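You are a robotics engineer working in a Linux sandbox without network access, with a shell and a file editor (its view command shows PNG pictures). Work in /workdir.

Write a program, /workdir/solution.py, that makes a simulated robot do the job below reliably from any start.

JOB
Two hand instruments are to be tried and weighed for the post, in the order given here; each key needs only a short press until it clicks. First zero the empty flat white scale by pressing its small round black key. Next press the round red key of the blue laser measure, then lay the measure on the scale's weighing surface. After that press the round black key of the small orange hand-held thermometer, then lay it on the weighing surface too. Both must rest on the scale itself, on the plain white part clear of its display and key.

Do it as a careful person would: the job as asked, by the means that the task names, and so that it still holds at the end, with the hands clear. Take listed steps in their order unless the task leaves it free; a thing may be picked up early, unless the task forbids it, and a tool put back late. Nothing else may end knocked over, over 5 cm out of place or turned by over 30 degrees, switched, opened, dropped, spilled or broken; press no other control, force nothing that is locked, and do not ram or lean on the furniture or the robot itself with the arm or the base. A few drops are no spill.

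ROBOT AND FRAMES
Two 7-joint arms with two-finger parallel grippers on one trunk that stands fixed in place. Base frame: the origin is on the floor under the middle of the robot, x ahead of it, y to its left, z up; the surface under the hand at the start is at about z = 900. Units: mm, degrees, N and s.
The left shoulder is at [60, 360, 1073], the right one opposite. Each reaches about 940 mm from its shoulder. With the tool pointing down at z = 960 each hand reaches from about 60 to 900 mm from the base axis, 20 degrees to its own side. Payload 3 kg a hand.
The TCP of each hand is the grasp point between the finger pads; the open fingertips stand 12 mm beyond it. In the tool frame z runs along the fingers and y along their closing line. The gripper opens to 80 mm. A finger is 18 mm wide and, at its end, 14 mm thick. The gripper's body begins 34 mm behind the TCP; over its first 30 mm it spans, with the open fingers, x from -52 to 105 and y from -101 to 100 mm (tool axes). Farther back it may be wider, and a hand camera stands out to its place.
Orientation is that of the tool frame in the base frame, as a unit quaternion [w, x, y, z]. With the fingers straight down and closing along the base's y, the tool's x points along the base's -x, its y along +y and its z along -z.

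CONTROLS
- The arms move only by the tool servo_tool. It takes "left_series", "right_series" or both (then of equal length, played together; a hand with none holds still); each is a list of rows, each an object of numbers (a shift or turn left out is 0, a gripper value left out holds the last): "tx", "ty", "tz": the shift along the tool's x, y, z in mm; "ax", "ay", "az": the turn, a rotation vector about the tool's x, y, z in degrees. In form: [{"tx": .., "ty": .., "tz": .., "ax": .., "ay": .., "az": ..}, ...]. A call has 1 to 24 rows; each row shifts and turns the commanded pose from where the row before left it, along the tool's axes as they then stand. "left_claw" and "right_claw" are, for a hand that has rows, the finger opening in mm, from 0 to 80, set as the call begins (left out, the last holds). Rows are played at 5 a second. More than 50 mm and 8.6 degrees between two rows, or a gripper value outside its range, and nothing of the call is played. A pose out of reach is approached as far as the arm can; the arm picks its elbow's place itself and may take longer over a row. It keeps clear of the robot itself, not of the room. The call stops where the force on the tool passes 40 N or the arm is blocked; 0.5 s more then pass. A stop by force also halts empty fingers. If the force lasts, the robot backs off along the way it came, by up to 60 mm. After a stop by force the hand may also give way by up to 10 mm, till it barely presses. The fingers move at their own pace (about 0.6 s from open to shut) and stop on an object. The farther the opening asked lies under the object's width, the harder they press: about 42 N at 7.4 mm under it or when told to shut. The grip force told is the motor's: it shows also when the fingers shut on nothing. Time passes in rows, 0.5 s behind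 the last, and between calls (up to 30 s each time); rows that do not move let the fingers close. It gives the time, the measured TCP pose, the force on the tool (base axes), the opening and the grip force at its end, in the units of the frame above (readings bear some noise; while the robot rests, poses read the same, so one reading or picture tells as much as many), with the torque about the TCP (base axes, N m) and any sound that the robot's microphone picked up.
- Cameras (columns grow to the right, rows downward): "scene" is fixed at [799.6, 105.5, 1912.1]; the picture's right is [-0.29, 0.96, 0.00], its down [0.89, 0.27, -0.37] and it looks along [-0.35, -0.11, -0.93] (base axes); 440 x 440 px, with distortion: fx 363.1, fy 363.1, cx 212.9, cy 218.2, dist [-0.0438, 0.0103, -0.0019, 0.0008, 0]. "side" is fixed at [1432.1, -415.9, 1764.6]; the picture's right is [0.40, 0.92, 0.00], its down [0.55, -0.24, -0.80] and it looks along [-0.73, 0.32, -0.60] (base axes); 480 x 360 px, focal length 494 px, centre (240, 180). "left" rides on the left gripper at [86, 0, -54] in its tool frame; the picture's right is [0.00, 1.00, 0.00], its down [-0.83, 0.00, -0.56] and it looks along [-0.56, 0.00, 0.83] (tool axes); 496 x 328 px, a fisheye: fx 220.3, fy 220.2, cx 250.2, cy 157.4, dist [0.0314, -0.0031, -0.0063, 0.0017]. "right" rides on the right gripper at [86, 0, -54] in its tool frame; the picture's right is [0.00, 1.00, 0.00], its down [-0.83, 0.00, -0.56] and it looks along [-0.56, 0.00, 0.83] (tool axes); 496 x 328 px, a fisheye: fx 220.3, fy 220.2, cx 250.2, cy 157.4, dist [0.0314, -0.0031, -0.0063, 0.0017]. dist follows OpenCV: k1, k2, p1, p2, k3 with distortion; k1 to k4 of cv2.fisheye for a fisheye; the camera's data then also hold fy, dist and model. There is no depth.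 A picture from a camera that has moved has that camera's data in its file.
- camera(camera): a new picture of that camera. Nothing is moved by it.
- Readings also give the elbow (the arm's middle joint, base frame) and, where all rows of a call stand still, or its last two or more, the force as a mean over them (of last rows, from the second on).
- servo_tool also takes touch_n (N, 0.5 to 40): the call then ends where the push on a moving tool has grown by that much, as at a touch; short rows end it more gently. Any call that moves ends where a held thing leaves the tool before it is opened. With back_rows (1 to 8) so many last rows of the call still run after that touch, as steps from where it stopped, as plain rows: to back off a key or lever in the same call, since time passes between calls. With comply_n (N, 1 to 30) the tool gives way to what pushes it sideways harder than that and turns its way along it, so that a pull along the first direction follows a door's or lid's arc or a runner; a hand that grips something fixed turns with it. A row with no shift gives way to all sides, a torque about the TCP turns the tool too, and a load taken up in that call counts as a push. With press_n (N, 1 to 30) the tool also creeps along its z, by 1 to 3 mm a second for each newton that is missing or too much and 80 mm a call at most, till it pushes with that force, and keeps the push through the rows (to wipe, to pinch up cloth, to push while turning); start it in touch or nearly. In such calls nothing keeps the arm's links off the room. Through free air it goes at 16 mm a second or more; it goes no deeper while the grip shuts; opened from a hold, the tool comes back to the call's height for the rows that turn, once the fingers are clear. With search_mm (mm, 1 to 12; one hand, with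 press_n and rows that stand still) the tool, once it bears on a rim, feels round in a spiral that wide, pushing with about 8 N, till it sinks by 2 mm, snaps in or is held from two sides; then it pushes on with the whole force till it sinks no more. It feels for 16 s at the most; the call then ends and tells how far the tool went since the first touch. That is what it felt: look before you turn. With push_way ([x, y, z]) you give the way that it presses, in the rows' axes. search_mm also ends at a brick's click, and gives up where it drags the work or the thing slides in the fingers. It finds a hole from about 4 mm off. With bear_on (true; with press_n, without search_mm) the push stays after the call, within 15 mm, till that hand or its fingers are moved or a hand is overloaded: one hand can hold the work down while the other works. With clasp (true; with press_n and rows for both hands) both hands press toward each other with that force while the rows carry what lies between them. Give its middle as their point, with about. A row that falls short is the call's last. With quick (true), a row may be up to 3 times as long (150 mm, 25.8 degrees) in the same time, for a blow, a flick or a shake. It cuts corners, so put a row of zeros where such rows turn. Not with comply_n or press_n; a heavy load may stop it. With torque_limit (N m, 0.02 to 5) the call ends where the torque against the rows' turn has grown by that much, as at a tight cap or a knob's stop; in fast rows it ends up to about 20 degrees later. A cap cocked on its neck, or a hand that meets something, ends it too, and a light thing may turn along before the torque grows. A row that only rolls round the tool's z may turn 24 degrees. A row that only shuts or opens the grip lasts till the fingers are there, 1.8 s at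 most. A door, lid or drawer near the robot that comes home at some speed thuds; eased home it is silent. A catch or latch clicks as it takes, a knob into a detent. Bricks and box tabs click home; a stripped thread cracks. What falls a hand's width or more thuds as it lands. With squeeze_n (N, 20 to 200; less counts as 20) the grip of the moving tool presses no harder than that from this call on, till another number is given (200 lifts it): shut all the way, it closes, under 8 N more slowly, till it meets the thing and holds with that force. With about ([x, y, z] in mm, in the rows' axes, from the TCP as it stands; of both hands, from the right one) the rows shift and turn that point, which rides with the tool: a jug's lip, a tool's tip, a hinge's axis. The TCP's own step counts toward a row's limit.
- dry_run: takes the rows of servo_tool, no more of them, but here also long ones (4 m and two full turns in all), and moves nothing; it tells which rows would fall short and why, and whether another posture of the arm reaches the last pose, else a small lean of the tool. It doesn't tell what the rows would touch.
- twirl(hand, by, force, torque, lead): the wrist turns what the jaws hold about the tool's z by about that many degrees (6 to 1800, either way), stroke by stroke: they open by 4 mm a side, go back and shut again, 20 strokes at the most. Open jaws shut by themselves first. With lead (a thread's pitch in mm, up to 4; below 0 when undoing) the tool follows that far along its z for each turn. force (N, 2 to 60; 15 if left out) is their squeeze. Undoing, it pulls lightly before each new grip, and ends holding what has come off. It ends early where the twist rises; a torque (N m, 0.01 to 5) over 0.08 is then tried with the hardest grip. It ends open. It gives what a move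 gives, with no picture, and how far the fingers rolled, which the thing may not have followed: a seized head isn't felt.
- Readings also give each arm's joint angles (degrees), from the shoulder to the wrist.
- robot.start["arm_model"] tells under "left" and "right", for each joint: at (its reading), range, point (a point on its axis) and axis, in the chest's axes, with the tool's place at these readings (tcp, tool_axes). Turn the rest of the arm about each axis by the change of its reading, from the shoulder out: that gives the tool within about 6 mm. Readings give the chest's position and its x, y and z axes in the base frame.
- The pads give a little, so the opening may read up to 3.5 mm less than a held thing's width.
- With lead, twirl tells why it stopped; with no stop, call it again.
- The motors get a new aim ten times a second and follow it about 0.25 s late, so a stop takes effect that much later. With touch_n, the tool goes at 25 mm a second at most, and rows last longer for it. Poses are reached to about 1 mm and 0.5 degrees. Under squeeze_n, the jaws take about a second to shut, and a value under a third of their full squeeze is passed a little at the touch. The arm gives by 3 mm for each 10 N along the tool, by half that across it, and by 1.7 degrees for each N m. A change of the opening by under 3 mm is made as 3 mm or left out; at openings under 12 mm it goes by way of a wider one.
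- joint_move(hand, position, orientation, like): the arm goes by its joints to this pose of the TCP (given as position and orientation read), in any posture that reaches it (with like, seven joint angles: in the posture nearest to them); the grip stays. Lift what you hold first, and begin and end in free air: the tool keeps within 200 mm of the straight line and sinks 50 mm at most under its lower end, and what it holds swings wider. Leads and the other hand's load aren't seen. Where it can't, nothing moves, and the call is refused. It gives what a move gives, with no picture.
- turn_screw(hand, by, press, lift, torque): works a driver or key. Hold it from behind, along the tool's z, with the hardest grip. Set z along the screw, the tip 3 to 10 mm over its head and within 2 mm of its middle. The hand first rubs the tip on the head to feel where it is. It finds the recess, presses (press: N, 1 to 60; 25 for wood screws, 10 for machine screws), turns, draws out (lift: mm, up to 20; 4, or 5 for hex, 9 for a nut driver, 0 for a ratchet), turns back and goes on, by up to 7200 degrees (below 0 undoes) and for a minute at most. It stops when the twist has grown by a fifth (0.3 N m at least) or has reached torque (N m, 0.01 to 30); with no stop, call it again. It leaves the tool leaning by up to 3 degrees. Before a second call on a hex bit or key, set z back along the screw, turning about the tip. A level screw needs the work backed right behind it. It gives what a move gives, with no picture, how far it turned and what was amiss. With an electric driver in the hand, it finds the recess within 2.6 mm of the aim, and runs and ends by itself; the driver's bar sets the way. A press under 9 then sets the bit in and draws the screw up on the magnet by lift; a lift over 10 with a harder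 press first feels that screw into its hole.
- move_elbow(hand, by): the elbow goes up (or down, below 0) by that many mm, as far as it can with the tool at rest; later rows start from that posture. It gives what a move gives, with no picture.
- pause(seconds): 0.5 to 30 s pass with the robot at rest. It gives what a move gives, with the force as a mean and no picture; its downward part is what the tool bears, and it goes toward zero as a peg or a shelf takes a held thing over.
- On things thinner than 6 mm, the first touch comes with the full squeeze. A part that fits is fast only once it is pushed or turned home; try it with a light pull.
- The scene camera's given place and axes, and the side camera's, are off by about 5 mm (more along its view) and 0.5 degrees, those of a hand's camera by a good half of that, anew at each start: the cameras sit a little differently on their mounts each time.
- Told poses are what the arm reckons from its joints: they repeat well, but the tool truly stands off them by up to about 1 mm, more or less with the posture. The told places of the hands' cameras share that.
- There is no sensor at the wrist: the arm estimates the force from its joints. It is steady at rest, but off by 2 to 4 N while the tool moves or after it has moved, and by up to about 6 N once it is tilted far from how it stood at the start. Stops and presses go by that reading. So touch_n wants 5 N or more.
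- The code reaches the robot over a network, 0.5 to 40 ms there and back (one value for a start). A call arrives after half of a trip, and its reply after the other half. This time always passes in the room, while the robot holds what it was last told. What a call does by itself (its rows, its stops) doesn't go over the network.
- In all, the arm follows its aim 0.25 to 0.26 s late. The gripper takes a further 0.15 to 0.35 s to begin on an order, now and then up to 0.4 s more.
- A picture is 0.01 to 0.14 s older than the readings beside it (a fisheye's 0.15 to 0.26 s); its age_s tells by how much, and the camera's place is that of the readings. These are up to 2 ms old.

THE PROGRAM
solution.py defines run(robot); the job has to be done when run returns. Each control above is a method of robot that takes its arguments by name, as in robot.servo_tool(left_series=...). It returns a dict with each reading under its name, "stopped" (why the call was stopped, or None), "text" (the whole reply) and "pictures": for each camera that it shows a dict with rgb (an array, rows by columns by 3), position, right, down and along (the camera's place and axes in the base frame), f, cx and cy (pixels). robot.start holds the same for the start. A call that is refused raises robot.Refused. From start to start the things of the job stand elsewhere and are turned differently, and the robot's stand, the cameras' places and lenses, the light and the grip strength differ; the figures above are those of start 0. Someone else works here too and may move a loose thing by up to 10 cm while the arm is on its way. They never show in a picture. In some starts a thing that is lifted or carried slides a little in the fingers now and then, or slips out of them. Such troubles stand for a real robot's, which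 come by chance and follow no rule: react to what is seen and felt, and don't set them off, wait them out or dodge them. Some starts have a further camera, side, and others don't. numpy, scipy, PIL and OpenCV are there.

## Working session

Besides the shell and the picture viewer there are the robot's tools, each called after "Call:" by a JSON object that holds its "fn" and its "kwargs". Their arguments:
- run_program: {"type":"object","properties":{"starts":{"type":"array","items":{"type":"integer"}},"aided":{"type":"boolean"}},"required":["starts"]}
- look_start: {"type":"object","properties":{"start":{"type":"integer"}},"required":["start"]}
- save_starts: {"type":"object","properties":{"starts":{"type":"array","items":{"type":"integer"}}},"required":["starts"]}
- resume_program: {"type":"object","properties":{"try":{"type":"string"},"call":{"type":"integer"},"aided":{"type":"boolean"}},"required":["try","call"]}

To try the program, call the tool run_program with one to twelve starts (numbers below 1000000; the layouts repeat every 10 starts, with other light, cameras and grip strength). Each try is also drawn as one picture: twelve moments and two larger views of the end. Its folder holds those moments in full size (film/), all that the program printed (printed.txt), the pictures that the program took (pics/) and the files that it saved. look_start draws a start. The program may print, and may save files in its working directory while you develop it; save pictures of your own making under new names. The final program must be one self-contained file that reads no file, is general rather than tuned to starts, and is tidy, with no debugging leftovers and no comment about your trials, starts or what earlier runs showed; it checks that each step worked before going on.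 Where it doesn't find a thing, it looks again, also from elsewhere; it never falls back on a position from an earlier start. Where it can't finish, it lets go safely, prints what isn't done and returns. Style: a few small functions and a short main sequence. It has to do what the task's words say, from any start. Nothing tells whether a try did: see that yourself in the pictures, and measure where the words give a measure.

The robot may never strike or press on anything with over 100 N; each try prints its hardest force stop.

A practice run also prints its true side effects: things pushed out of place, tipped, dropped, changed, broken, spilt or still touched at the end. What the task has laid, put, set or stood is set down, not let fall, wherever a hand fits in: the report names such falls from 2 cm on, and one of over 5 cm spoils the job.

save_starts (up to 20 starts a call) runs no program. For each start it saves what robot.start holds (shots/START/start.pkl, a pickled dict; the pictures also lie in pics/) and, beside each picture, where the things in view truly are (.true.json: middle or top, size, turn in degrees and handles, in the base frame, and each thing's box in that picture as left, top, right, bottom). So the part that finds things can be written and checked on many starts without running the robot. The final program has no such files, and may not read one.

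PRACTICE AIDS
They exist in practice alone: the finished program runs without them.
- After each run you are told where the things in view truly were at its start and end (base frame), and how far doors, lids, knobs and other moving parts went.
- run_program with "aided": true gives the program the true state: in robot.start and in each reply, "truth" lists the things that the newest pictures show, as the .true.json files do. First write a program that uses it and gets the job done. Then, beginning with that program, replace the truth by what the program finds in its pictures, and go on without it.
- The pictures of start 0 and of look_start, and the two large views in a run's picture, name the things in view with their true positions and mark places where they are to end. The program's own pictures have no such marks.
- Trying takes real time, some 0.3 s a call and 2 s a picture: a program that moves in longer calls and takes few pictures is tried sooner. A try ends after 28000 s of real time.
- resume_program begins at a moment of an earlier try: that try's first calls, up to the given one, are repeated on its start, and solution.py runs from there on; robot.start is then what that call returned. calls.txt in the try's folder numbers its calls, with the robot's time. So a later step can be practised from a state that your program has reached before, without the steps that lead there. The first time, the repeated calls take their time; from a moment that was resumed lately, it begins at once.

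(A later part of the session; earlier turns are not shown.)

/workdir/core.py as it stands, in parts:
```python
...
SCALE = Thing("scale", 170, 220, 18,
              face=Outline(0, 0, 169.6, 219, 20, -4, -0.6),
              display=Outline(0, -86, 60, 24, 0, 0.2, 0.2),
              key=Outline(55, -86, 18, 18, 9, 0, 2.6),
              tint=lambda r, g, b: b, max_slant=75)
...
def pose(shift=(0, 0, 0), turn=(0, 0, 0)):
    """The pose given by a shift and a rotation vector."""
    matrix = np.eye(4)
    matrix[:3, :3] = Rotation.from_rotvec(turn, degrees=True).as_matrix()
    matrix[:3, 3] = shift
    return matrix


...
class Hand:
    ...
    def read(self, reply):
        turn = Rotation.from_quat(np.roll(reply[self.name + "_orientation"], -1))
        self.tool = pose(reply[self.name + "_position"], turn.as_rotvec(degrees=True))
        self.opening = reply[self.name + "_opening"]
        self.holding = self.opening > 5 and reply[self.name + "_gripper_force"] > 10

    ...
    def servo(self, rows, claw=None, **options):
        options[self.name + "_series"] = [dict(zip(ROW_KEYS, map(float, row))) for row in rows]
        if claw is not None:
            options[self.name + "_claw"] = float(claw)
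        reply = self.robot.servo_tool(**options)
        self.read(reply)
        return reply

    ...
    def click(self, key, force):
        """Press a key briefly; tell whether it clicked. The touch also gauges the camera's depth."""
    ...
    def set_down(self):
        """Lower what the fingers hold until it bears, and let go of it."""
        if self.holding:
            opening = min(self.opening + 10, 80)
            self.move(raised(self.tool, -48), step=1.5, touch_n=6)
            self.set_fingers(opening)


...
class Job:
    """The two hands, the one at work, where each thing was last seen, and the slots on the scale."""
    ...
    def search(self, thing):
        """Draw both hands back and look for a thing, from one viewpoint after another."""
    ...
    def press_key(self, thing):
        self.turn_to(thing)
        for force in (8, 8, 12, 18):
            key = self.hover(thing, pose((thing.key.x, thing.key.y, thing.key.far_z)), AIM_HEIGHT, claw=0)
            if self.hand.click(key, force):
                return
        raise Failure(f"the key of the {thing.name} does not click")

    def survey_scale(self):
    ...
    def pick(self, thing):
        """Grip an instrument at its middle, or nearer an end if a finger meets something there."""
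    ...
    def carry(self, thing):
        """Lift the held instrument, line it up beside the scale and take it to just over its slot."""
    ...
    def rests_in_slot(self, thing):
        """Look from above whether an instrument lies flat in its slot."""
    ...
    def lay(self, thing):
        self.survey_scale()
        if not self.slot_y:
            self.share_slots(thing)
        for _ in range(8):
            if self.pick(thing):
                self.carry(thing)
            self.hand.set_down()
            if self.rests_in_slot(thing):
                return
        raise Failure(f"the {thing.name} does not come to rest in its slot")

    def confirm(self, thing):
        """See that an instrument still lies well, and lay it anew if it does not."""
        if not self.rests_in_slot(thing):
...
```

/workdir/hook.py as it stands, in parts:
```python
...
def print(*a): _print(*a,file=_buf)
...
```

Call:
{"fn": "run_program", "kwargs": {"starts": [100,101,102,103,104,105,106,107,108,109], "aided": true}}

```text
start 100: the program ran to its end; ended at 104 s after 80 calls; force stops 0; side effects: none; picture: runs/008_start100/film.png
truly, at the start (base frame, mm): grout scale tare button middle [524.0, -105.0, 919.0], slid to -0.0 (shut 0.0, open 2.0); laser measure key middle [556.0, -342.0, 932.0], slid to -0.0 (shut 0.0, open 3.0); laser measure middle [567.0, -336.0, 914.0], turned -61.0 degrees; grout scale pan top [628.0, -50.0, 918.0], turned -90.0 degrees; thermometer key middle [587.0, 372.0, 936.0], slid to -0.0 (shut 0.0, open 3.0); infrared thermometer middle [573.0, 358.0, 916.0], turned 137.0 degrees; grout scale middle [610.0, -50.0, 909.0], turned -90.0 degrees; second batten screw middle [785.0, 180.0, 956.0], slid to 0.0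 (shut 0.0, open 29.0); first batten screw middle [785.0, 260.0, 956.0], slid to 0.0 (shut 0.0, open 29.0); moisture meter switch middle [792.0, -397.0, 932.0], slid to 0.0 (shut 0.0, open 12.0); third batten screw middle [785.0, 100.0, 956.0], slid to 0.0 (shut 0.0, open 29.0); fixing batten middle [785.0, 180.0, 920.0], turned -90.0 degrees; moisture meter middle [827.0, -401.0, 913.0], turned -96.0 degrees; pipe detector switch middle [785.0, -488.0, 938.0], slid to 0.0 (shut 0.0, open 12.0); marked side panel middle [835.0, -115.0, 909.0], turned -90.0 degrees; pipe detector middle [830.0, -485.0, 916.0], turned -87.0 degrees
truly, at the end (base frame, mm): grout scale tare button middle [524.0, -105.0, 919.0], slid to -0.0 (shut 0.0, open 2.0); laser measure key middle [667.0, -62.0, 950.0], slid to -0.0 (shut 0.0, open 3.0); laser measure middle [667.0, -50.0, 932.0], turned 0.0 degrees; grout scale pan top [628.0, -50.0, 918.0], turned -90.0 degrees; thermometer key middle [586.0, -31.0, 954.0], slid to -0.0 (shut 0.0, open 3.0); infrared thermometer middle [586.0, -51.0, 934.0], turned 180.0 degrees; first batten screw middle [785.0, 260.0, 956.0], slid to 0.0 (shut 0.0, open 29.0); second batten screw middle [785.0, 180.0, 956.0], slid to 0.0 (shut 0.0, open 29.0); moisture meter switch middle [792.0, -397.0, 932.0], slid to 0.0 (shut 0.0, open 12.0); fixing batten middle [785.0, 180.0, 920.0], turned -90.0 degrees; third batten screw middle [785.0, 100.0, 956.0], slid to 0.0 (shut 0.0, open 29.0); grout scale middle [610.0, -50.0, 909.0], turned -90.0 degrees; pipe detector switch middle [785.0, -488.0, 938.0], slid to 0.0 (shut 0.0, open 12.0); moisture meter middle [827.0, -401.0, 913.0], turned -96.0 degrees; pinned back panel middle [815.0, 470.0, 916.0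], turned -90.0 degrees; pipe detector middle [830.0, -485.0, 916.0], turned -87.0 degrees
truly, parts that move: grout scale tare button slides from 0 (shut) to 2 (open) mm: -0 at the start, -0 to -0 on the way, -0 at the end; laser measure key slides from 0 (shut) to 3 (open) mm: -0 at the start, -0 to -0 on the way, -0 at the end; thermometer key slides from 0 (shut) to 3 (open) mm: -0 at the start, -0 to -0 on the way, -0 at the end; second batten screw slides from 0 (shut) to 29 (open) mm: 0 at the start, 0 to 0 on the way, 0 at the end; first batten screw slides from 0 (shut) to 29 (open) mm: 0 at the start, 0 to 0 on the way, 0 at the end; moisture meter switch slides from 0 (shut) to 12 (open) mm: 0 at the start, 0 to 0 on the way, 0 at the end; third batten screw slides from 0 (shut) to 29 (open) mm: 0 at the start, 0 to 0 on the way, 0 at the end; pipe detector switch slides from 0 (shut) to 12 (open) mm: 0 at the start, 0 to 0 on the way, 0 at the end
picks 2 Done: the scale is zeroed, and both instruments are tried and rest on it.

start 101: the program ran to its end; ended at 121 s after 90 calls; force stops 0; side effects: none; picture: runs/008_start101/film.png
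truly, at the start (base frame, mm): grout scale tare button middle [574.0, -55.0, 919.0], slid to -0.0 (shut 0.0, open 2.0); laser measure key middle [603.0, -260.0, 932.0], slid to -0.0 (shut 0.0, open 3.0); laser measure middle [592.0, -255.0, 914.0], turned 64.0 degrees; grout scale pan top [678.0, 0.0, 918.0], turned -90.0 degrees; thermometer key middle [626.0, 370.0, 936.0], slid to -0.0 (shut 0.0, open 3.0); infrared thermometer middle [643.0, 359.0, 916.0], turned -122.0 degrees; grout scale middle [660.0, 0.0, 909.0], turned -90.0 degrees; second batten screw middle [835.0, 230.0, 956.0], slid to 0.0 (shut 0.0, open 29.0); first batten screw middle [835.0, 310.0, 956.0], slid to 0.0 (shut 0.0, open 29.0); moisture meter switch middle [842.0, -347.0, 932.0], slid to 0.0 (shut 0.0, open 12.0); third batten screw middle [835.0, 150.0, 956.0], slid to 0.0 (shut 0.0, open 29.0); fixing batten middle [835.0, 230.0, 920.0], turned -90.0 degrees; pipe detector switch middle [835.0, -437.0, 938.0], slid to 0.0 (shut 0.0, open 12.0); moisture meter middle [877.0, -351.0, 913.0], turned -96.0 degrees; marked side panel middle [885.0, -65.0, 909.0], turned -90.0 degrees; pipe detector middle [880.0, -435.0, 916.0], turned -87.0 degrees
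truly, at the end (base frame, mm): grout scale tare button middle [574.0, -55.0, 919.0], slid to -0.0 (shut 0.0, open 2.0); laser measure key middle [716.0, 10.0, 950.0], slid to -0.0 (shut 0.0, open 3.0); laser measure middle [716.0, -2.0, 932.0], turned 180.0 degrees; grout scale pan top [678.0, 0.0, 918.0], turned -90.0 degrees; thermometer key middle [637.0, 18.0, 954.0], slid to -0.0 (shut 0.0, open 3.0); infrared thermometer middle [637.0, -2.0, 934.0], turned 179.0 degrees; moisture meter switch middle [842.0, -347.0, 932.0], slid to 0.0 (shut 0.0, open 12.0); third batten screw middle [835.0, 150.0, 956.0], slid to 0.0 (shut 0.0, open 29.0); fixing batten middle [835.0, 230.0, 920.0], turned -90.0 degrees; pipe detector switch middle [835.0, -437.0, 938.0], slid to 0.0 (shut 0.0, open 12.0); moisture meter middle [877.0, -351.0, 913.0], turned -96.0 degrees; grout scale middle [660.0, 0.0, 909.0], turned -90.0 degrees
truly, parts that move: grout scale tare button slides from 0 (shut) to 2 (open) mm: -0 at the start, -0 to -0 on the way, -0 at the end; laser measure key slides from 0 (shut) to 3 (open) mm: -0 at the start, -0 to -0 on the way, -0 at the end; thermometer key slides from 0 (shut) to 3 (open) mm: -0 at the start, -0 to -0 on the way, -0 at the end; second batten screw slides from 0 (shut) to 29 (open) mm: 0 at the start, 0 to 0 on the way, 0 at the end; first batten screw slides from 0 (shut) to 29 (open) mm: 0 at the start, 0 to 0 on the way, 0 at the end; moisture meter switch slides from 0 (shut) to 12 (open) mm: 0 at the start, 0 to 0 on the way, 0 at the end; third batten screw slides from 0 (shut) to 29 (open) mm: 0 at the start, 0 to 0 on the way, 0 at the end; pipe detector switch slides from 0 (shut) to 12 (open) mm: 0 at the start, 0 to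 0 on the way, 0 at the end
picks 2 Done: the scale is zeroed, and both instruments are tried and rest on it.

start 102: the program ran to its end; ended at 120 s after 90 calls; force stops 0; side effects: none; picture: runs/008_start102/film.png
truly, at the start (base frame, mm): grout scale tare button middle [624.0, -55.0, 919.0], slid to -0.0 (shut 0.0, open 2.0); laser measure key middle [679.0, -143.0, 932.0], slid to -0.0 (shut 0.0, open 3.0); laser measure middle [668.0, -140.0, 914.0], turned 73.0 degrees; grout scale pan top [728.0, 0.0, 918.0], turned -90.0 degrees; thermometer key middle [645.0, 221.0, 936.0], slid to -0.0 (shut 0.0, open 3.0); infrared thermometer middle [660.0, 208.0, 916.0], turned -131.0 degrees; grout scale middle [710.0, 0.0, 909.0], turned -90.0 degrees; second batten screw middle [885.0, 230.0, 956.0], slid to 0.0 (shut 0.0, open 29.0)
truly, at the end (base frame, mm): grout scale tare button middle [624.0, -55.0, 919.0], slid to -0.0 (shut 0.0, open 2.0); laser measure key middle [768.0, 13.0, 950.0], slid to -0.0 (shut 0.0, open 3.0); laser measure middle [768.0, 1.0, 932.0], turned 180.0 degrees; grout scale pan top [728.0, 0.0, 918.0], turned -90.0 degrees; thermometer key middle [687.0, 21.0, 954.0], slid to -0.0 (shut 0.0, open 3.0); infrared thermometer middle [687.0, 1.0, 934.0], turned -180.0 degrees; second batten screw middle [885.0, 230.0, 956.0], slid to 0.0 (shut 0.0, open 29.0); moisture meter switch middle [892.0, -347.0, 932.0], slid to 0.0 (shut 0.0, open 12.0); third batten screw middle [885.0, 150.0, 956.0], slid to 0.0 (shut 0.0, open 29.0); fixing batten middle [885.0, 230.0, 920.0], turned -90.0 degrees
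truly, parts that move: grout scale tare button slides from 0 (shut) to 2 (open) mm: -0 at the start, -0 to -0 on the way, -0 at the end; laser measure key slides from 0 (shut) to 3 (open) mm: -0 at the start, -0 to -0 on the way, -0 at the end; thermometer key slides from 0 (shut) to 3 (open) mm: -0 at the start, -0 to -0 on the way, -0 at the end; second batten screw slides from 0 (shut) to 29 (open) mm: 0 at the start, 0 to 0 on the way, 0 at the end; third batten screw slides from 0 (shut) to 29 (open) mm: 0 at the start, 0 to 0 on the way, 0 at the end; moisture meter switch slides from 0 (shut) to 12 (open) mm: 0 at the start, 0 to 0 on the way, 0 at the end; fitting bench right drawer slides from 0 (shut) to 310 (open) mm: 0 at the start, 0 to 0 on the way, 0 at the end; fitting bench middle drawer slides from 0 (shut) to 310 (open) mm: 0 at the start, 0 to 0 on the way, 0 at the end
picks 2 Done: the scale is zeroed, and both instruments are tried and rest on it.

start 103: the program ran to its end; ended at 111 s after 82 calls; force stops 0; side effects: none; picture: runs/008_start103/film.png
truly, at the start (base frame, mm): grout scale tare button middle [524.0, -55.0, 919.0], slid to -0.0 (shut 0.0, open 2.0); laser measure key middle [572.0, -142.0, 932.0], slid to -0.0 (shut 0.0, open 3.0); laser measure middle [584.0, -145.0, 914.0], turned -105.0 degrees; grout scale pan top [628.0, 0.0, 918.0], turned -90.0 degrees; thermometer key middle [564.0, 235.0, 936.0], slid to -0.0 (shut 0.0, open 3.0); infrared thermometer middle [574.0, 218.0, 916.0], turned -150.0 degrees; grout scale middle [610.0, 0.0, 909.0], turned -90.0 degrees; first batten screw middle [785.0, 310.0, 956.0], slid to 0.0 (shut 0.0, open 29.0); second batten screw middle [785.0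, 230.0, 956.0], slid to 0.0 (shut 0.0, open 29.0); moisture meter switch middle [792.0, -347.0, 932.0], slid to 0.0 (shut 0.0, open 12.0); fixing batten middle [785.0, 230.0, 920.0], turned -90.0 degrees; marked side panel middle [835.0, -65.0, 909.0], turned -90.0 degrees; third batten screw middle [785.0, 150.0, 956.0], slid to 0.0 (shut 0.0, open 29.0); moisture meter middle [827.0, -351.0, 913.0], turned -96.0 degrees; pipe detector switch middle [785.0, -438.0, 938.0], slid to 0.0 (shut 0.0, open 12.0); pipe detector middle [830.0, -435.0, 916.0], turned -87.0 degrees
truly, at the end (base frame, mm): grout scale tare button middle [524.0, -55.0, 919.0], slid to -0.0 (shut 0.0, open 2.0); laser measure key middle [590.0, -12.0, 950.0], slid to -0.0 (shut 0.0, open 3.0); laser measure middle [590.0, 0.0, 932.0], turned 0.0 degrees; grout scale pan top [628.0, 0.0, 918.0], turned -90.0 degrees; thermometer key middle [670.0, 19.0, 954.0], slid to -0.0 (shut 0.0, open 3.0); infrared thermometer middle [670.0, -1.0, 934.0], turned 180.0 degrees; first batten screw middle [785.0, 310.0, 956.0], slid to 0.0 (shut 0.0, open 29.0); second batten screw middle [785.0, 230.0, 956.0], slid to 0.0 (shut 0.0, open 29.0); moisture meter switch middle [792.0, -347.0, 932.0], slid to 0.0 (shut 0.0, open 12.0); third batten screw middle [785.0, 150.0, 956.0], slid to 0.0 (shut 0.0, open 29.0); fixing batten middle [785.0, 230.0, 920.0], turned -90.0 degrees; pipe detector switch middle [785.0, -438.0, 938.0], slid to 0.0 (shut 0.0, open 12.0); moisture meter middle [827.0, -351.0, 913.0], turned -96.0 degrees; pipe detector middle [830.0, -435.0, 916.0], turned -87.0 degrees; grout scale middle [610.0, 0.0, 909.0], turned -90.0 degrees
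truly, parts that move: grout scale tare button slides from 0 (shut) to 2 (open) mm: -0 at the start, -0 to -0 on the way, -0 at the end; laser measure key slides from 0 (shut) to 3 (open) mm: -0 at the start, -0 to -0 on the way, -0 at the end; thermometer key slides from 0 (shut) to 3 (open) mm: -0 at the start, -0 to -0 on the way, -0 at the end; first batten screw slides from 0 (shut) to 29 (open) mm: 0 at the start, 0 to 0 on the way, 0 at the end; second batten screw slides from 0 (shut) to 29 (open) mm: 0 at the start, 0 to 0 on the way, 0 at the end; moisture meter switch slides from 0 (shut) to 12 (open) mm: 0 at the start, 0 to 0 on the way, 0 at the end; third batten screw slides from 0 (shut) to 29 (open) mm: 0 at the start, 0 to 0 on the way, 0 at the end; pipe detector switch slides from 0 (shut) to 12 (open) mm: 0 at the start, 0 to 0 on the way, 0 at the end
picks 2 Done: the scale is zeroed, and both instruments are tried and rest on it.

start 104: the program ran to its end; ended at 108 s after 86 calls; force stops 0; side effects: none; picture: runs/008_start104/film.png
truly, at the start (base frame, mm): grout scale tare button middle [624.0, -55.0, 919.0], slid to -0.0 (shut 0.0, open 2.0); laser measure key middle [787.0, -231.0, 932.0], slid to -0.0 (shut 0.0, open 3.0); laser measure middle [788.0, -219.0, 914.0], turned -7.0 degrees; grout scale pan top [728.0, 0.0, 918.0], turned -90.0 degrees; thermometer key middle [670.0, 421.0, 936.0], slid to -0.0 (shut 0.0, open 3.0); infrared thermometer middle [666.0, 402.0, 916.0], turned 168.0 degrees; second batten screw middle [885.0, 230.0, 956.0], slid to 0.0 (shut 0.0, open 29.0); first batten screw middle [885.0, 310.0, 956.0], slid to 0.0 (shut 0.0, open 29.0); grout scale middle [710.0,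 0.0, 909.0], turned -90.0 degrees; third batten screw middle [885.0, 150.0, 956.0], slid to 0.0 (shut 0.0, open 29.0); fixing batten middle [885.0, 230.0, 920.0], turned -90.0 degrees; moisture meter switch middle [892.0, -347.0, 932.0], slid to 0.0 (shut 0.0, open 12.0); marked side panel middle [935.0, -65.0, 909.0], turned -90.0 degrees; moisture meter middle [927.0, -351.0, 913.0], turned -96.0 degrees; old cabinet rail middle [1000.0, 230.0, 919.0], turned -90.0 degrees; pipe detector switch middle [885.0, -438.0, 938.0], slid to 0.0 (shut 0.0, open 12.0)
truly, at the end (base frame, mm): grout scale tare button middle [624.0, -55.0, 919.0], slid to -0.0 (shut 0.0, open 2.0); laser measure key middle [765.0, -13.0, 950.0], slid to -0.0 (shut 0.0, open 3.0); laser measure middle [765.0, -1.0, 932.0], turned 0.0 degrees; grout scale pan top [728.0, 0.0, 918.0], turned -90.0 degrees; thermometer key middle [688.0, 20.0, 954.0], slid to -0.0 (shut 0.0, open 3.0); infrared thermometer middle [688.0, 0.0, 934.0], turned 180.0 degrees; moisture meter switch middle [892.0, -347.0, 932.0], slid to 0.0 (shut 0.0, open 12.0); third batten screw middle [885.0, 150.0, 956.0], slid to 0.0 (shut 0.0, open 29.0)
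truly, parts that move: grout scale tare button slides from 0 (shut) to 2 (open) mm: -0 at the start, -0 to -0 on the way, -0 at the end; laser measure key slides from 0 (shut) to 3 (open) mm: -0 at the start, -0 to -0 on the way, -0 at the end; thermometer key slides from 0 (shut) to 3 (open) mm: -0 at the start, -0 to -0 on the way, -0 at the end; second batten screw slides from 0 (shut) to 29 (open) mm: 0 at the start, 0 to 0 on the way, 0 at the end; first batten screw slides from 0 (shut) to 29 (open) mm: 0 at the start, 0 to 0 on the way, 0 at the end; third batten screw slides from 0 (shut) to 29 (open) mm: 0 at the start, 0 to 0 on the way, 0 at the end; moisture meter switch slides from 0 (shut) to 12 (open) mm: 0 at the start, 0 to 0 on the way, 0 at the end; pipe detector switch slides from 0 (shut) to 12 (open) mm: 0 at the start, 0 to 0 on the way, 0 at the end
picks 2 Done: the scale is zeroed, and both instruments are tried and rest on it.

start 105: the program ran to its end; ended at 113 s after 83 calls; force stops 0; side effects: none; picture: runs/008_start105/film.png
truly, at the start (base frame, mm): grout scale tare button middle [574.0, -55.0, 919.0], slid to -0.0 (shut 0.0, open 2.0); laser measure key middle [606.0, -274.0, 932.0], slid to -0.0 (shut 0.0, open 3.0); laser measure middle [602.0, -262.0, 914.0], turned 17.0 degrees; grout scale pan top [678.0, 0.0, 918.0], turned -90.0 degrees; thermometer key middle [626.0, 348.0, 936.0], slid to -0.0 (shut 0.0, open 3.0); infrared thermometer middle [623.0, 328.0, 916.0], turned 170.0 degrees; grout scale middle [660.0, 0.0, 909.0], turned -90.0 degrees; moisture meter switch middle [842.0, -347.0, 932.0], slid to 0.0 (shut 0.0, open 12.0); moisture meter middle [877.0, -351.0, 913.0],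 turned -96.0 degrees; pipe detector switch middle [835.0, -438.0, 938.0], slid to 0.0 (shut 0.0, open 12.0); marked side panel middle [885.0, -65.0, 909.0], turned -90.0 degrees; pipe detector middle [880.0, -435.0, 916.0], turned -87.0 degrees; second batten screw middle [835.0, 230.0, 956.0], slid to 0.0 (shut 0.0, open 29.0); third batten screw middle [835.0, 150.0, 956.0], slid to 0.0 (shut 0.0, open 29.0); first batten screw middle [835.0, 310.0, 956.0], slid to 0.0 (shut 0.0, open 29.0); dark timber batten middle [1000.0, -320.0, 922.0], turned -89.0 degrees
truly, at the end (base frame, mm): grout scale tare button middle [574.0, -55.0, 919.0], slid to -0.0 (shut 0.0, open 2.0); laser measure key middle [717.0, -14.0, 950.0], slid to -0.0 (shut 0.0, open 3.0); laser measure middle [718.0, -2.0, 932.0], turned -1.0 degrees; grout scale pan top [678.0, 0.0, 918.0], turned -90.0 degrees; thermometer key middle [638.0, 20.0, 954.0], slid to -0.0 (shut 0.0, open 3.0); infrared thermometer middle [638.0, 0.0, 934.0], turned -180.0 degrees; first batten screw middle [835.0, 310.0, 956.0], slid to 0.0 (shut 0.0, open 29.0); moisture meter switch middle [842.0, -347.0, 932.0], slid to 0.0 (shut 0.0, open 12.0); third batten screw middle [835.0, 150.0, 956.0], slid to 0.0 (shut 0.0, open 29.0); fixing batten middle [835.0, 230.0, 920.0], turned -90.0 degrees; pipe detector switch middle [835.0, -438.0, 938.0], slid to 0.0 (shut 0.0, open 12.0); moisture meter middle [877.0, -351.0, 913.0], turned -96.0 degrees; grout scale middle [660.0, 0.0, 909.0], turned -90.0 degrees
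truly, parts that move: grout scale tare button slides from 0 (shut) to 2 (open) mm: -0 at the start, -0 to -0 on the way, -0 at the end; laser measure key slides from 0 (shut) to 3 (open) mm: -0 at the start, -0 to -0 on the way, -0 at the end; thermometer key slides from 0 (shut) to 3 (open) mm: -0 at the start, -0 to -0 on the way, -0 at the end; moisture meter switch slides from 0 (shut) to 12 (open) mm: 0 at the start, 0 to 0 on the way, 0 at the end; pipe detector switch slides from 0 (shut) to 12 (open) mm: 0 at the start, 0 to 0 on the way, 0 at the end; second batten screw slides from 0 (shut) to 29 (open) mm: 0 at the start, 0 to 0 on the way, 0 at the end; third batten screw slides from 0 (shut) to 29 (open) mm: 0 at the start, 0 to 0 on the way, 0 at the end; first batten screw slides from 0 (shut) to 29 (open) mm: 0 at the start, 0 to 0 on the way, 0 at the end
picks 2 Done: the scale is zeroed, and both instruments are tried and rest on it.

start 106: the program ran to its end; ended at 112 s after 89 calls; force stops 0; side effects: none; picture: runs/008_start106/film.png
truly, at the start (base frame, mm): grout scale tare button middle [574.0, -5.0, 919.0], slid to -0.0 (shut 0.0, open 2.0); laser measure key middle [748.0, -274.0, 932.0], slid to -0.0 (shut 0.0, open 3.0); laser measure middle [736.0, -272.0, 914.0], turned 82.0 degrees; grout scale pan top [678.0, 50.0, 918.0], turned -90.0 degrees; thermometer key middle [739.0, 262.0, 936.0], slid to -0.0 (shut 0.0, open 3.0); infrared thermometer middle [723.0, 250.0, 916.0], turned 128.0 degrees; grout scale middle [660.0, 50.0, 909.0], turned -90.0 degrees; moisture meter switch middle [842.0, -297.0, 932.0], slid to 0.0 (shut 0.0, open 12.0); pipe detector switch middle [835.0, -387.0, 938.0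], slid to 0.0 (shut 0.0, open 12.0); moisture meter middle [877.0, -301.0, 913.0], turned -96.0 degrees; second batten screw middle [835.0, 280.0, 956.0], slid to 0.0 (shut 0.0, open 29.0); third batten screw middle [835.0, 200.0, 956.0], slid to 0.0 (shut 0.0, open 29.0); pipe detector middle [880.0, -385.0, 916.0], turned -87.0 degrees; first batten screw middle [835.0, 360.0, 956.0], slid to 0.0 (shut 0.0, open 29.0); fixing batten middle [835.0, 280.0, 920.0], turned -90.0 degrees
truly, at the end (base frame, mm): grout scale tare button middle [574.0, -5.0, 919.0], slid to -0.0 (shut 0.0, open 2.0); laser measure key middle [641.0, 61.0, 950.0], slid to -0.0 (shut 0.0, open 3.0); laser measure middle [641.0, 49.0, 932.0], turned -180.0 degrees; grout scale pan top [678.0, 50.0, 918.0], turned -90.0 degrees; thermometer key middle [718.0, 71.0, 954.0], slid to -0.0 (shut 0.0, open 3.0); infrared thermometer middle [718.0, 51.0, 934.0], turned 180.0 degrees; second batten screw middle [835.0, 280.0, 956.0], slid to 0.0 (shut 0.0, open 29.0); first batten screw middle [835.0, 360.0, 956.0], slid to 0.0 (shut 0.0, open 29.0); third batten screw middle [835.0, 200.0, 956.0], slid to 0.0 (shut 0.0, open 29.0); moisture meter switch middle [842.0, -297.0, 932.0], slid to 0.0 (shut 0.0, open 12.0); pipe detector switch middle [835.0, -387.0, 938.0], slid to 0.0 (shut 0.0, open 12.0); fixing batten middle [835.0, 280.0, 920.0], turned -90.0 degrees; grout scale middle [660.0, 50.0, 909.0], turned -90.0 degrees; moisture meter middle [877.0, -301.0, 913.0], turned -96.0 degrees; pipe detector middle [880.0, -385.0, 916.0], turned -87.0 degrees
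truly, parts that move: grout scale tare button slides from 0 (shut) to 2 (open) mm: -0 at the start, -0 to -0 on the way, -0 at the end; laser measure key slides from 0 (shut) to 3 (open) mm: -0 at the start, -0 to -0 on the way, -0 at the end; thermometer key slides from 0 (shut) to 3 (open) mm: -0 at the start, -0 to -0 on the way, -0 at the end; moisture meter switch slides from 0 (shut) to 12 (open) mm: 0 at the start, 0 to 0 on the way, 0 at the end; pipe detector switch slides from 0 (shut) to 12 (open) mm: 0 at the start, 0 to 0 on the way, 0 at the end; second batten screw slides from 0 (shut) to 29 (open) mm: 0 at the start, 0 to 0 on the way, 0 at the end; third batten screw slides from 0 (shut) to 29 (open) mm: 0 at the start, 0 to 0 on the way, 0 at the end; first batten screw slides from 0 (shut) to 29 (open) mm: 0 at the start, 0 to 0 on the way, 0 at the end
picks 2 Done: the scale is zeroed, and both instruments are tried and rest on it.

start 107: the program ran to its end; ended at 127 s after 90 calls; force stops 0; side effects: none; picture: runs/008_start107/film.png
truly, at the start (base frame, mm): grout scale tare button middle [624.0, -5.0, 919.0], slid to -0.0 (shut 0.0, open 2.0); laser measure key middle [656.0, -140.0, 932.0], slid to -0.0 (shut 0.0, open 3.0); laser measure middle [645.0, -143.0, 914.0], turned 106.0 degrees; grout scale pan top [728.0, 50.0, 918.0], turned -90.0 degrees; thermometer key middle [786.0, 318.0, 936.0], slid to -0.0 (shut 0.0, open 3.0); infrared thermometer middle [775.0, 302.0, 916.0], turned 146.0 degrees; grout scale middle [710.0, 50.0, 909.0], turned -90.0 degrees
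truly, at the end (base frame, mm): grout scale tare button middle [624.0, -5.0, 919.0], slid to -0.0 (shut 0.0, open 2.0); laser measure key middle [692.0, 60.0, 950.0], slid to -0.0 (shut 0.0, open 3.0); laser measure middle [692.0, 48.0, 932.0], turned 180.0 degrees; grout scale pan top [728.0, 50.0, 918.0], turned -90.0 degrees; thermometer key middle [767.0, 68.0, 954.0], slid to -0.0 (shut 0.0, open 3.0); infrared thermometer middle [767.0, 48.0, 934.0], turned 179.0 degrees; second batten screw middle [885.0, 280.0, 956.0], slid to 0.0 (shut 0.0, open 29.0); first batten screw middle [885.0, 360.0, 956.0], slid to 0.0 (shut 0.0, open 29.0); grout scale middle [710.0, 50.0, 909.0], turned -90.0 degrees; third batten screw middle [885.0, 200.0, 956.0], slid to 0.0 (shut 0.0, open 29.0); moisture meter switch middle [892.0, -297.0, 932.0], slid to 0.0 (shut 0.0, open 12.0); fixing batten middle [885.0, 280.0, 920.0], turned -90.0 degrees
truly, parts that move: grout scale tare button slides from 0 (shut) to 2 (open) mm: -0 at the start, -0 to -0 on the way, -0 at the end; laser measure key slides from 0 (shut) to 3 (open) mm: -0 at the start, -0 to -0 on the way, -0 at the end; thermometer key slides from 0 (shut) to 3 (open) mm: -0 at the start, -0 to -0 on the way, -0 at the end; second batten screw slides from 0 (shut) to 29 (open) mm: 0 at the start, 0 to 0 on the way, 0 at the end; first batten screw slides from 0 (shut) to 29 (open) mm: 0 at the start, 0 to 0 on the way, 0 at the end; third batten screw slides from 0 (shut) to 29 (open) mm: 0 at the start, 0 to 0 on the way, 0 at the end; pipe detector switch slides from 0 (shut) to 12 (open) mm: 0 at the start, 0 to 0 on the way, 0 at the end; moisture meter switch slides from 0 (shut) to 12 (open) mm: 0 at the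 start, 0 to 0 on the way, 0 at the end
picks 2 Done: the scale is zeroed, and both instruments are tried and rest on it.

start 108: the program ran to its end; ended at 107 s after 84 calls; force stops 0; side effects: none; picture: runs/008_start108/film.png
truly, at the start (base frame, mm): grout scale tare button middle [624.0, -5.0, 919.0], slid to -0.0 (shut 0.0, open 2.0); laser measure key middle [629.0, -224.0, 932.0], slid to -0.0 (shut 0.0, open 3.0); laser measure middle [632.0, -212.0, 914.0], turned -14.0 degrees; grout scale pan top [728.0, 50.0, 918.0], turned -90.0 degrees; thermometer key middle [718.0, 213.0, 936.0], slid to -0.0 (shut 0.0, open 3.0); infrared thermometer middle [704.0, 228.0, 916.0], turned 43.0 degrees; grout scale middle [710.0, 50.0, 909.0], turned -90.0 degrees; moisture meter switch middle [892.0, -297.0, 932.0], slid to 0.0 (shut 0.0, open 12.0); pipe detector switch middle [885.0, -388.0, 938.0], slid to 0.0 (shut 0.0, open 12.0); moisture meter middle [927.0, -301.0, 913.0], turned -96.0 degrees
truly, at the end (base frame, mm): grout scale tare button middle [624.0, -5.0, 919.0], slid to -0.0 (shut 0.0, open 2.0); laser measure key middle [692.0, 37.0, 950.0], slid to -0.0 (shut 0.0, open 3.0); laser measure middle [692.0, 49.0, 932.0], turned 0.0 degrees; grout scale pan top [728.0, 50.0, 918.0], turned -90.0 degrees; thermometer key middle [769.0, 28.0, 954.0], slid to -0.0 (shut 0.0, open 3.0); infrared thermometer middle [769.0, 48.0, 934.0], turned 0.0 degrees; second batten screw middle [885.0, 280.0, 956.0], slid to 0.0 (shut 0.0, open 29.0); grout scale middle [710.0, 50.0, 909.0], turned -90.0 degrees; third batten screw middle [885.0, 200.0, 956.0], slid to 0.0 (shut 0.0, open 29.0); pipe detector switch middle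 [885.0, -388.0, 938.0], slid to 0.0 (shut 0.0, open 12.0); moisture meter switch middle [892.0, -297.0, 932.0], slid to 0.0 (shut 0.0, open 12.0); fixing batten middle [885.0, 280.0, 920.0], turned -90.0 degrees
truly, parts that move: grout scale tare button slides from 0 (shut) to 2 (open) mm: -0 at the start, -0 to -0 on the way, -0 at the end; laser measure key slides from 0 (shut) to 3 (open) mm: -0 at the start, -0 to -0 on the way, -0 at the end; thermometer key slides from 0 (shut) to 3 (open) mm: -0 at the start, -0 to -0 on the way, -0 at the end; moisture meter switch slides from 0 (shut) to 12 (open) mm: 0 at the start, 0 to 0 on the way, 0 at the end; pipe detector switch slides from 0 (shut) to 12 (open) mm: 0 at the start, 0 to 0 on the way, 0 at the end; second batten screw slides from 0 (shut) to 29 (open) mm: 0 at the start, 0 to 0 on the way, 0 at the end; first batten screw slides from 0 (shut) to 29 (open) mm: 0 at the start, 0 to 0 on the way, 0 at the end; third batten screw slides from 0 (shut) to 29 (open) mm: 0 at the start, 0 to 0 on the way, 0 at the end
picks 2 Done: the scale is zeroed, and both instruments are tried and rest on it.

start 109: the program ran to its end; ended at 112 s after 88 calls; force stops 0; side effects: none; picture: runs/008_start109/film.png
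truly, at the start (base frame, mm): grout scale tare button middle [524.0, -105.0, 919.0], slid to -0.0 (shut 0.0, open 2.0); laser measure key middle [620.0, -327.0, 932.0], slid to -0.0 (shut 0.0, open 3.0); laser measure middle [622.0, -339.0, 914.0], turned -171.0 degrees; grout scale pan top [628.0, -50.0, 918.0], turned -90.0 degrees; thermometer key middle [584.0, 327.0, 936.0], slid to -0.0 (shut 0.0, open 3.0); infrared thermometer middle [596.0, 343.0, 916.0], turned -38.0 degrees; grout scale middle [610.0, -50.0, 909.0], turned -90.0 degrees; second batten screw middle [785.0, 180.0, 956.0], slid to 0.0 (shut 0.0, open 29.0); third batten screw middle [785.0, 100.0, 956.0], slid to 0.0 (shut 0.0, open 29.0); first batten screw middle [785.0, 260.0, 956.0], slid to 0.0 (shut 0.0, open 29.0); fixing batten middle [785.0, 180.0, 920.0], turned -90.0 degrees; moisture meter switch middle [792.0, -397.0, 932.0], slid to 0.0 (shut 0.0, open 12.0); marked side panel middle [835.0, -115.0, 909.0], turned -90.0 degrees
truly, at the end (base frame, mm): grout scale tare button middle [524.0, -105.0, 919.0], slid to -0.0 (shut 0.0, open 2.0); laser measure key middle [667.0, -41.0, 950.0], slid to -0.0 (shut 0.0, open 3.0); laser measure middle [667.0, -53.0, 932.0], turned 180.0 degrees; grout scale pan top [628.0, -50.0, 918.0], turned -90.0 degrees; thermometer key middle [588.0, -71.0, 954.0], slid to -0.0 (shut 0.0, open 3.0); infrared thermometer middle [588.0, -51.0, 934.0], turned 0.0 degrees; first batten screw middle [785.0, 260.0, 956.0], slid to 0.0 (shut 0.0, open 29.0); second batten screw middle [785.0, 180.0, 956.0], slid to 0.0 (shut 0.0, open 29.0); moisture meter switch middle [792.0, -397.0, 932.0], slid to 0.0 (shut 0.0, open 12.0); fixing batten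 middle [785.0, 180.0, 920.0], turned -90.0 degrees; grout scale middle [610.0, -50.0, 909.0], turned -90.0 degrees; third batten screw middle [785.0, 100.0, 956.0], slid to 0.0 (shut 0.0, open 29.0); pipe detector switch middle [785.0, -488.0, 938.0], slid to 0.0 (shut 0.0, open 12.0); moisture meter middle [827.0, -401.0, 913.0], turned -96.0 degrees; pinned back panel middle [815.0, 470.0, 916.0], turned -90.0 degrees; pipe detector middle [830.0, -485.0, 916.0], turned -87.0 degrees
truly, parts that move: grout scale tare button slides from 0 (shut) to 2 (open) mm: -0 at the start, -0 to -0 on the way, -0 at the end; laser measure key slides from 0 (shut) to 3 (open) mm: -0 at the start, -0 to -0 on the way, -0 at the end; thermometer key slides from 0 (shut) to 3 (open) mm: -0 at the start, -0 to -0 on the way, -0 at the end; second batten screw slides from 0 (shut) to 29 (open) mm: 0 at the start, 0 to 0 on the way, 0 at the end; third batten screw slides from 0 (shut) to 29 (open) mm: 0 at the start, 0 to 0 on the way, 0 at the end; first batten screw slides from 0 (shut) to 29 (open) mm: 0 at the start, 0 to 0 on the way, 0 at the end; moisture meter switch slides from 0 (shut) to 12 (open) mm: 0 at the start, 0 to 0 on the way, 0 at the end; pipe detector switch slides from 0 (shut) to 12 (open) mm: 0 at the start, 0 to 0 on the way, 0 at the end
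picks 2 Done: the scale is zeroed, and both instruments are tried and rest on it.
```

```bash
cd /workdir && python - <<'E'
import re,glob
import numpy as np
for f in sorted(glob.glob('runs/008_*/out.txt')):
    L=open(f).read().splitlines()
    clicks=sum('click' in l for l in L)
    none=[l.strip()[:40] for l in L if 'None' in l]
    q=[(float(m.group(2)),m.group(1)) for l in L for m in [re.search(r'(scale|laser|therm) +(?:held)? ?\[[^\]]*\] (\d\.\d\d)',l)] if m]
    # truth jumps
    last={};jumps=[]
    for l in L:
        m=re.search(r'([\d.]+) (scale|laser|therm) (held)?.*true \[([^\]]*)\]',l)
        if m:
            p=np.array(eval(m.group(4)))
            if m.group(2) in last and not m.group(3) and np.linalg.norm(p-last[m.group(2)])>20: jumps.append((m.group(1),m.group(2),(p-last[m.group(2)]).round().tolist()))
            last[m.group(2)]=p
    print(f[9:17],'clicks',clicks,'minq',sorted(q)[:3],'none',len(none),'jumps',jumps)
E
```

```text
start100 clicks 3 minq [(0.88, 'therm'), (0.89, 'therm'), (0.92, 'therm')] none 2 jumps []
start101 clicks 3 minq [(0.8, 'scale'), (0.88, 'therm'), (0.88, 'therm')] none 4 jumps [('73.4', 'therm', [33.0, -43.0, 0.0]), ('78.9', 'therm', [21.0, -27.0, 0.0])]
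start102 clicks 3 minq [(0.88, 'therm'), (0.88, 'therm'), (0.92, 'therm')] none 1 jumps [('24.8', 'laser', [-13.0, -38.0, 0.0]), ('33.8', 'laser', [-16.0, -45.0, 0.0])]
start103 clicks 3 minq [(0.86, 'scale'), (0.88, 'laser'), (0.95, 'scale')] none 2 jumps []
start104 clicks 3 minq [(0.84, 'scale'), (0.91, 'therm'), (0.92, 'scale')] none 3 jumps []
start105 clicks 3 minq [(0.88, 'therm'), (0.88, 'therm'), (0.88, 'therm')] none 3 jumps []
start106 clicks 3 minq [(0.89, 'scale'), (0.95, 'therm'), (0.97, 'scale')] none 3 jumps []
start107 clicks 3 minq [(0.88, 'therm'), (0.91, 'laser'), (0.92, 'therm')] none 4 jumps [('80.8', 'therm', [-3.0, -72.0, 0.0])]
start108 clicks 3 minq [(0.9, 'therm'), (0.91, 'therm'), (0.94, 'therm')] none 2 jumps []
start109 clicks 3 minq [(0.95, 'scale'), (0.96, 'scale'), (0.97, 'scale')] none 2 jumps []
```

View /workdir/runs/008_start107/film.png

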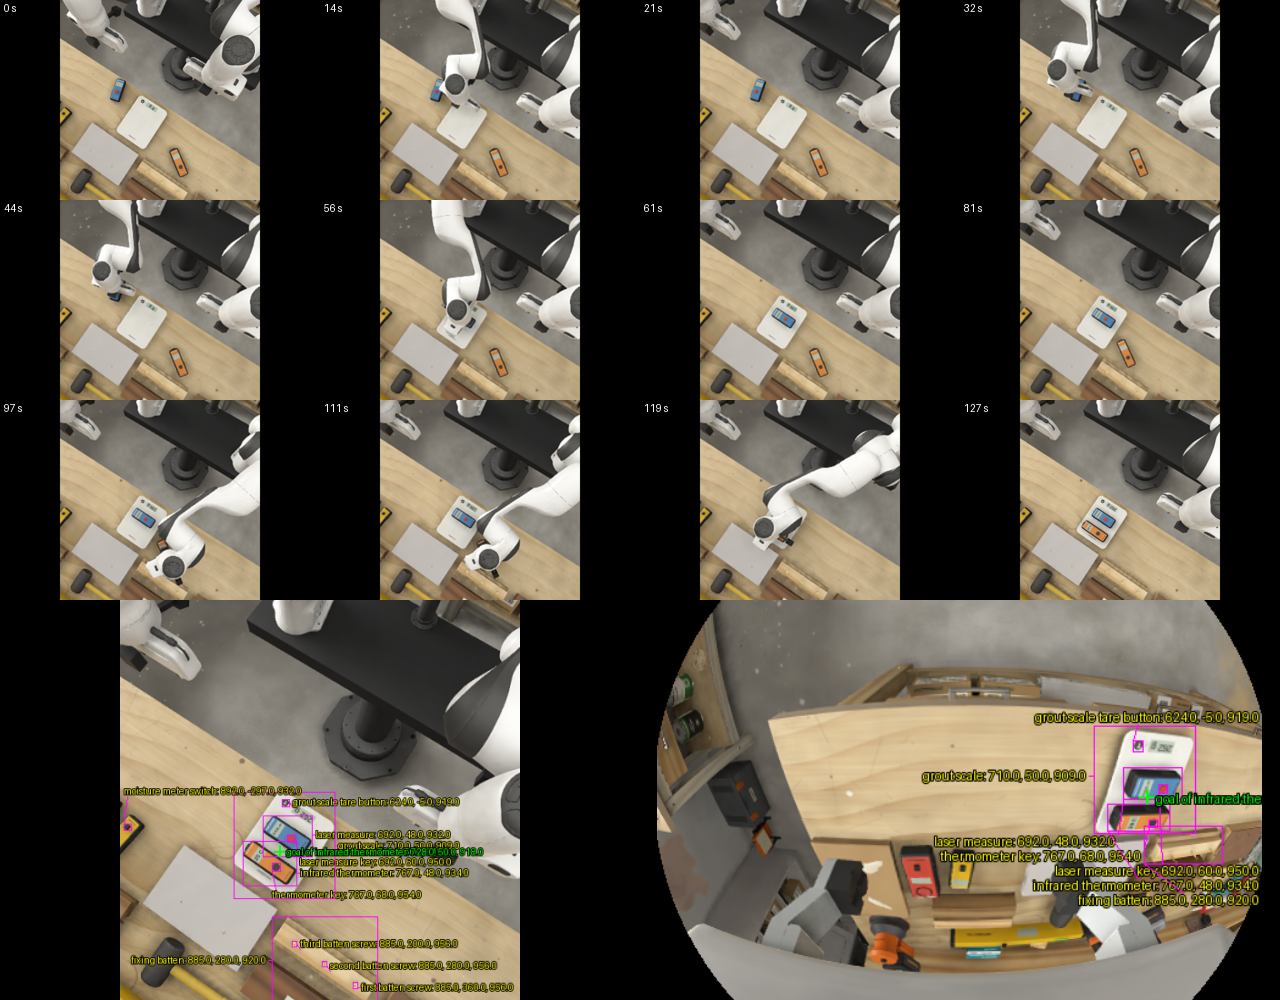

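```bash
cd /workdir && sed -n '/^  *6[0-9]\./,/^pick therm/p' runs/008_start101/out.txt | cut -c1-170 | head -24; echo; head -16 runs/008_start102/out.txt | cut -c1-170; echo; grep -A8 -m1 therm runs/008_start107/out.txt | cut -c1-170
```

```text
  61.5 scale  [ 661.  -88. 1141.] 0.96 err [-1.6 -3.8 -2.7] [ 0.   0.  -0.1] true [660.0, 0.0, 909.0] -90.0 0
  61.5 laser  [ 661.  -88. 1142.] 1.00 err [ 0.1 -2.4 -4.1] [0. 0. 0.] true [716.0, -2.0, 932.0] 180.0 0
  64.6 therm  [ 474.  298. 1273.] 0.99 err [-3.1  0.7  3.1] [ 0.   0.  -0.4] true [643.0, 359.0, 916.0] -122.0 0
  64.6 therm  [ 475. -301. 1273.] None 
  73.4 therm  [ 550.  414. 1037.] 1.00 err [-32.2  43.6   0.5] [0.  0.  0.7] true [676.0, 316.0, 916.0] -123.0 0
  74.2 therm  [ 554.  415. 1034.] None 
  78.9 therm  [ 472.  297. 1272.] 0.91 err [-3.8  1.4 -2.1] [ 0.   0.  -0.3] true [697.0, 289.0, 916.0] -123.0 0
  78.9 therm  [ 475. -301. 1273.] None 
  87.0 therm  [ 604.  347. 1032.] 1.00 err [-0.6  1.6 -0.4] [ 0.   0.  -0.1] true [697.0, 289.0, 916.0] -123.0 0
92.1 left [680.  302.  967.1] 0.0 ['a touch in row 13; it went on from row 23', 'heard: click']
  95.3 scale  [ 659.   80. 1139.] 0.98 err [ 2.4 -1.1  1.1] [ 0.   0.  -0.4] true [660.0, 0.0, 909.0] -90.0 0
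pick thermometer

  1.7 scale  [ 473.  299. 1273.] 0.98 at [707.5  -4.3 913.1] yaw -90.1 tilt 0
  1.7 scale  [ 474. -300. 1274.] 0.94 at [708.2  -3.  918.5] yaw -89.5 tilt 0
  6.9 scale  [ 536.  -59. 1012.] 0.95 err [-0.7 -1.3  2.2] [0.  0.  0.4] true [710.0, 0.0, 909.0] -90.0 0
  7.8 scale  [ 538.  -58. 1018.] 0.98 err [-1.5 -1.2  0.6] [0.  0.  0.7] true [710.0, 0.0, 909.0] -90.0 0
12.7 right [622.8 -57.6 950.2] 0.0 ['a touch in row 12; it went on from row 23', 'heard: click']
  16.0 laser  [ 473.  299. 1273.] 0.95 err [-0.9 -8.6 -9.7] [ 0.   0.  -0.1] true [668.0, -140.0, 914.0] 73.0 0
  16.0 laser  [ 474. -300. 1274.] 1.00 err [-2.7 -4.4  3. ] [0.  0.  0.6] true [668.0, -140.0, 914.0] 73.0 0
  24.8 laser  [ 595. -123. 1033.] 1.00 err [12.3 37.1  2.4] [ 0.   0.  -2.5] true [655.0, -178.0, 914.0] 76.0 0
  33.8 laser  [ 596. -121. 1033.] 1.00 err [ 0.  -2.1  2.1] [ 0.   0.  -0.3] true [639.0, -223.0, 914.0] 80.0 0
  39.6 laser  [ 567. -211. 1032.] 1.00 err [ 0.2 -1.2  0.5] [ 0.  0. -0.] true [639.0, -223.0, 914.0] 80.0 0
44.7 right [ 650.7 -225.9  963.2] 0.0 ['a touch in row 13; it went on from row 23', 'heard: click']
  49.1 scale  [ 712.  -88. 1142.] 0.99 err [ 2.6 -0.8  0.5] [0.  0.  0.4] true [710.0, 0.0, 909.0] -90.0 0
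pick laser measure
  53.4 laser  [ 554. -210. 1015.] 1.00 err [-0.8 -1.5  1.6] [ 0.   0.  -0.1] true [639.0, -223.0, 914.0] 80.0 0
  58.6 laser held [ 553. -210.  975.] 1.00 err [-0.2 -1.5  1.1] [0.  0.  0.4] true [639.0, -224.0, 915.0] 80.0 0
  59.6 laser held [ 552. -208. 1007.] 1.00 err [-0.5 -1.1  1.1] [0.  0.  1.1] true [638.0, -223.0, 946.0] 79.0 0

  62.2 therm  [ 473.  298. 1273.] 1.00 err [-0.5 -5.3  2. ] [ 0.   0.  -0.4] true [775.0, 302.0, 916.0] 146.0 0
  62.2 therm  [ 472. -299. 1279.] None 
  73.8 therm  [ 834.  383. 1036.] None 
  80.8 therm  [ 473.  297. 1273.] 0.99 err [ 0.1 -5.4 -0.5] [ 0.   0.  -0.9] true [772.0, 230.0, 916.0] 148.0 0
  80.8 therm  [ 472. -300. 1279.] None 
  91.3 therm  [ 830.  312. 1033.] 0.98 err [-0.7 -2.3  2.4] [ 0.  0. -0.] true [772.0, 230.0, 916.0] 148.0 0
  92.1 therm  [ 828.  316. 1035.] 1.00 err [-1.1 -2.2  1.7] [ 0.   0.  -0.5] true [772.0, 230.0, 916.0] 148.0 0
97.5 left [781.7 245.4 967.2] 0.0 ['a touch in row 15; it went on from row 23', 'heard: click']
  101.0 scale  [ 713.  131. 1138.] 0.97 err [-1.6 -4.3 -0.1] [ 0.   0.  -0.3] true [710.0, 50.0, 909.0] -90.0 0
```

```bash
cd /workdir && python - <<'E'
s=open('core.py').read()
old='''            if self.hand.click(key, force):
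                return
'''
new='''            if self.hand.click(key, force):
                return
            print(f"No click came from the key of the {thing.name}.")
'''
assert old in s; s=s.replace(old,new)
old='''            if self.pick(thing):
                self.carry(thing)
            self.hand.set_down()
            if self.rests_in_slot(thing):
                return
'''
new='''            if self.pick(thing):
                self.carry(thing)
                if not self.hand.holding:
                    print(f"The {thing.name} has slipped from the fingers.")
            self.hand.set_down()
            if self.rests_in_slot(thing):
                return
            print(f"The {thing.name} is not in its slot yet.")
'''
assert old in s; s=s.replace(old,new)
open('core.py','w').write(s)
open('drop.py','w').write('''

# ---- practice only: let go at the edge of the scale, once per instrument
_bring=Job.bring; _LEG={}
def bring(self,thing,goal):
    n=_LEG[thing]=_LEG.get(thing,0)+1
    if n==3:
        rng=np.random.default_rng(int(self.hand.robot.start['pictures']['scene']['rgb'].sum())+thing.width)
        f=rng.uniform(0.12,0.5)
        now=inv(self.places[SCALE])@self.places[thing]
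        _bring(self,thing,pose((now[0,3]*(1-f),0,0))@goal)
        print('DROP',thing.name,round(now[0,3]*(1-f)))
        self.hand.servo([(0,0,0)]*2,claw=thing.width+8)
        return False
    return _bring(self,thing,goal)
Job.bring=bring
''')
E
cat core.py hook.py drop.py > solution.py; python -c "import solution"
```

```text
(no output)
```

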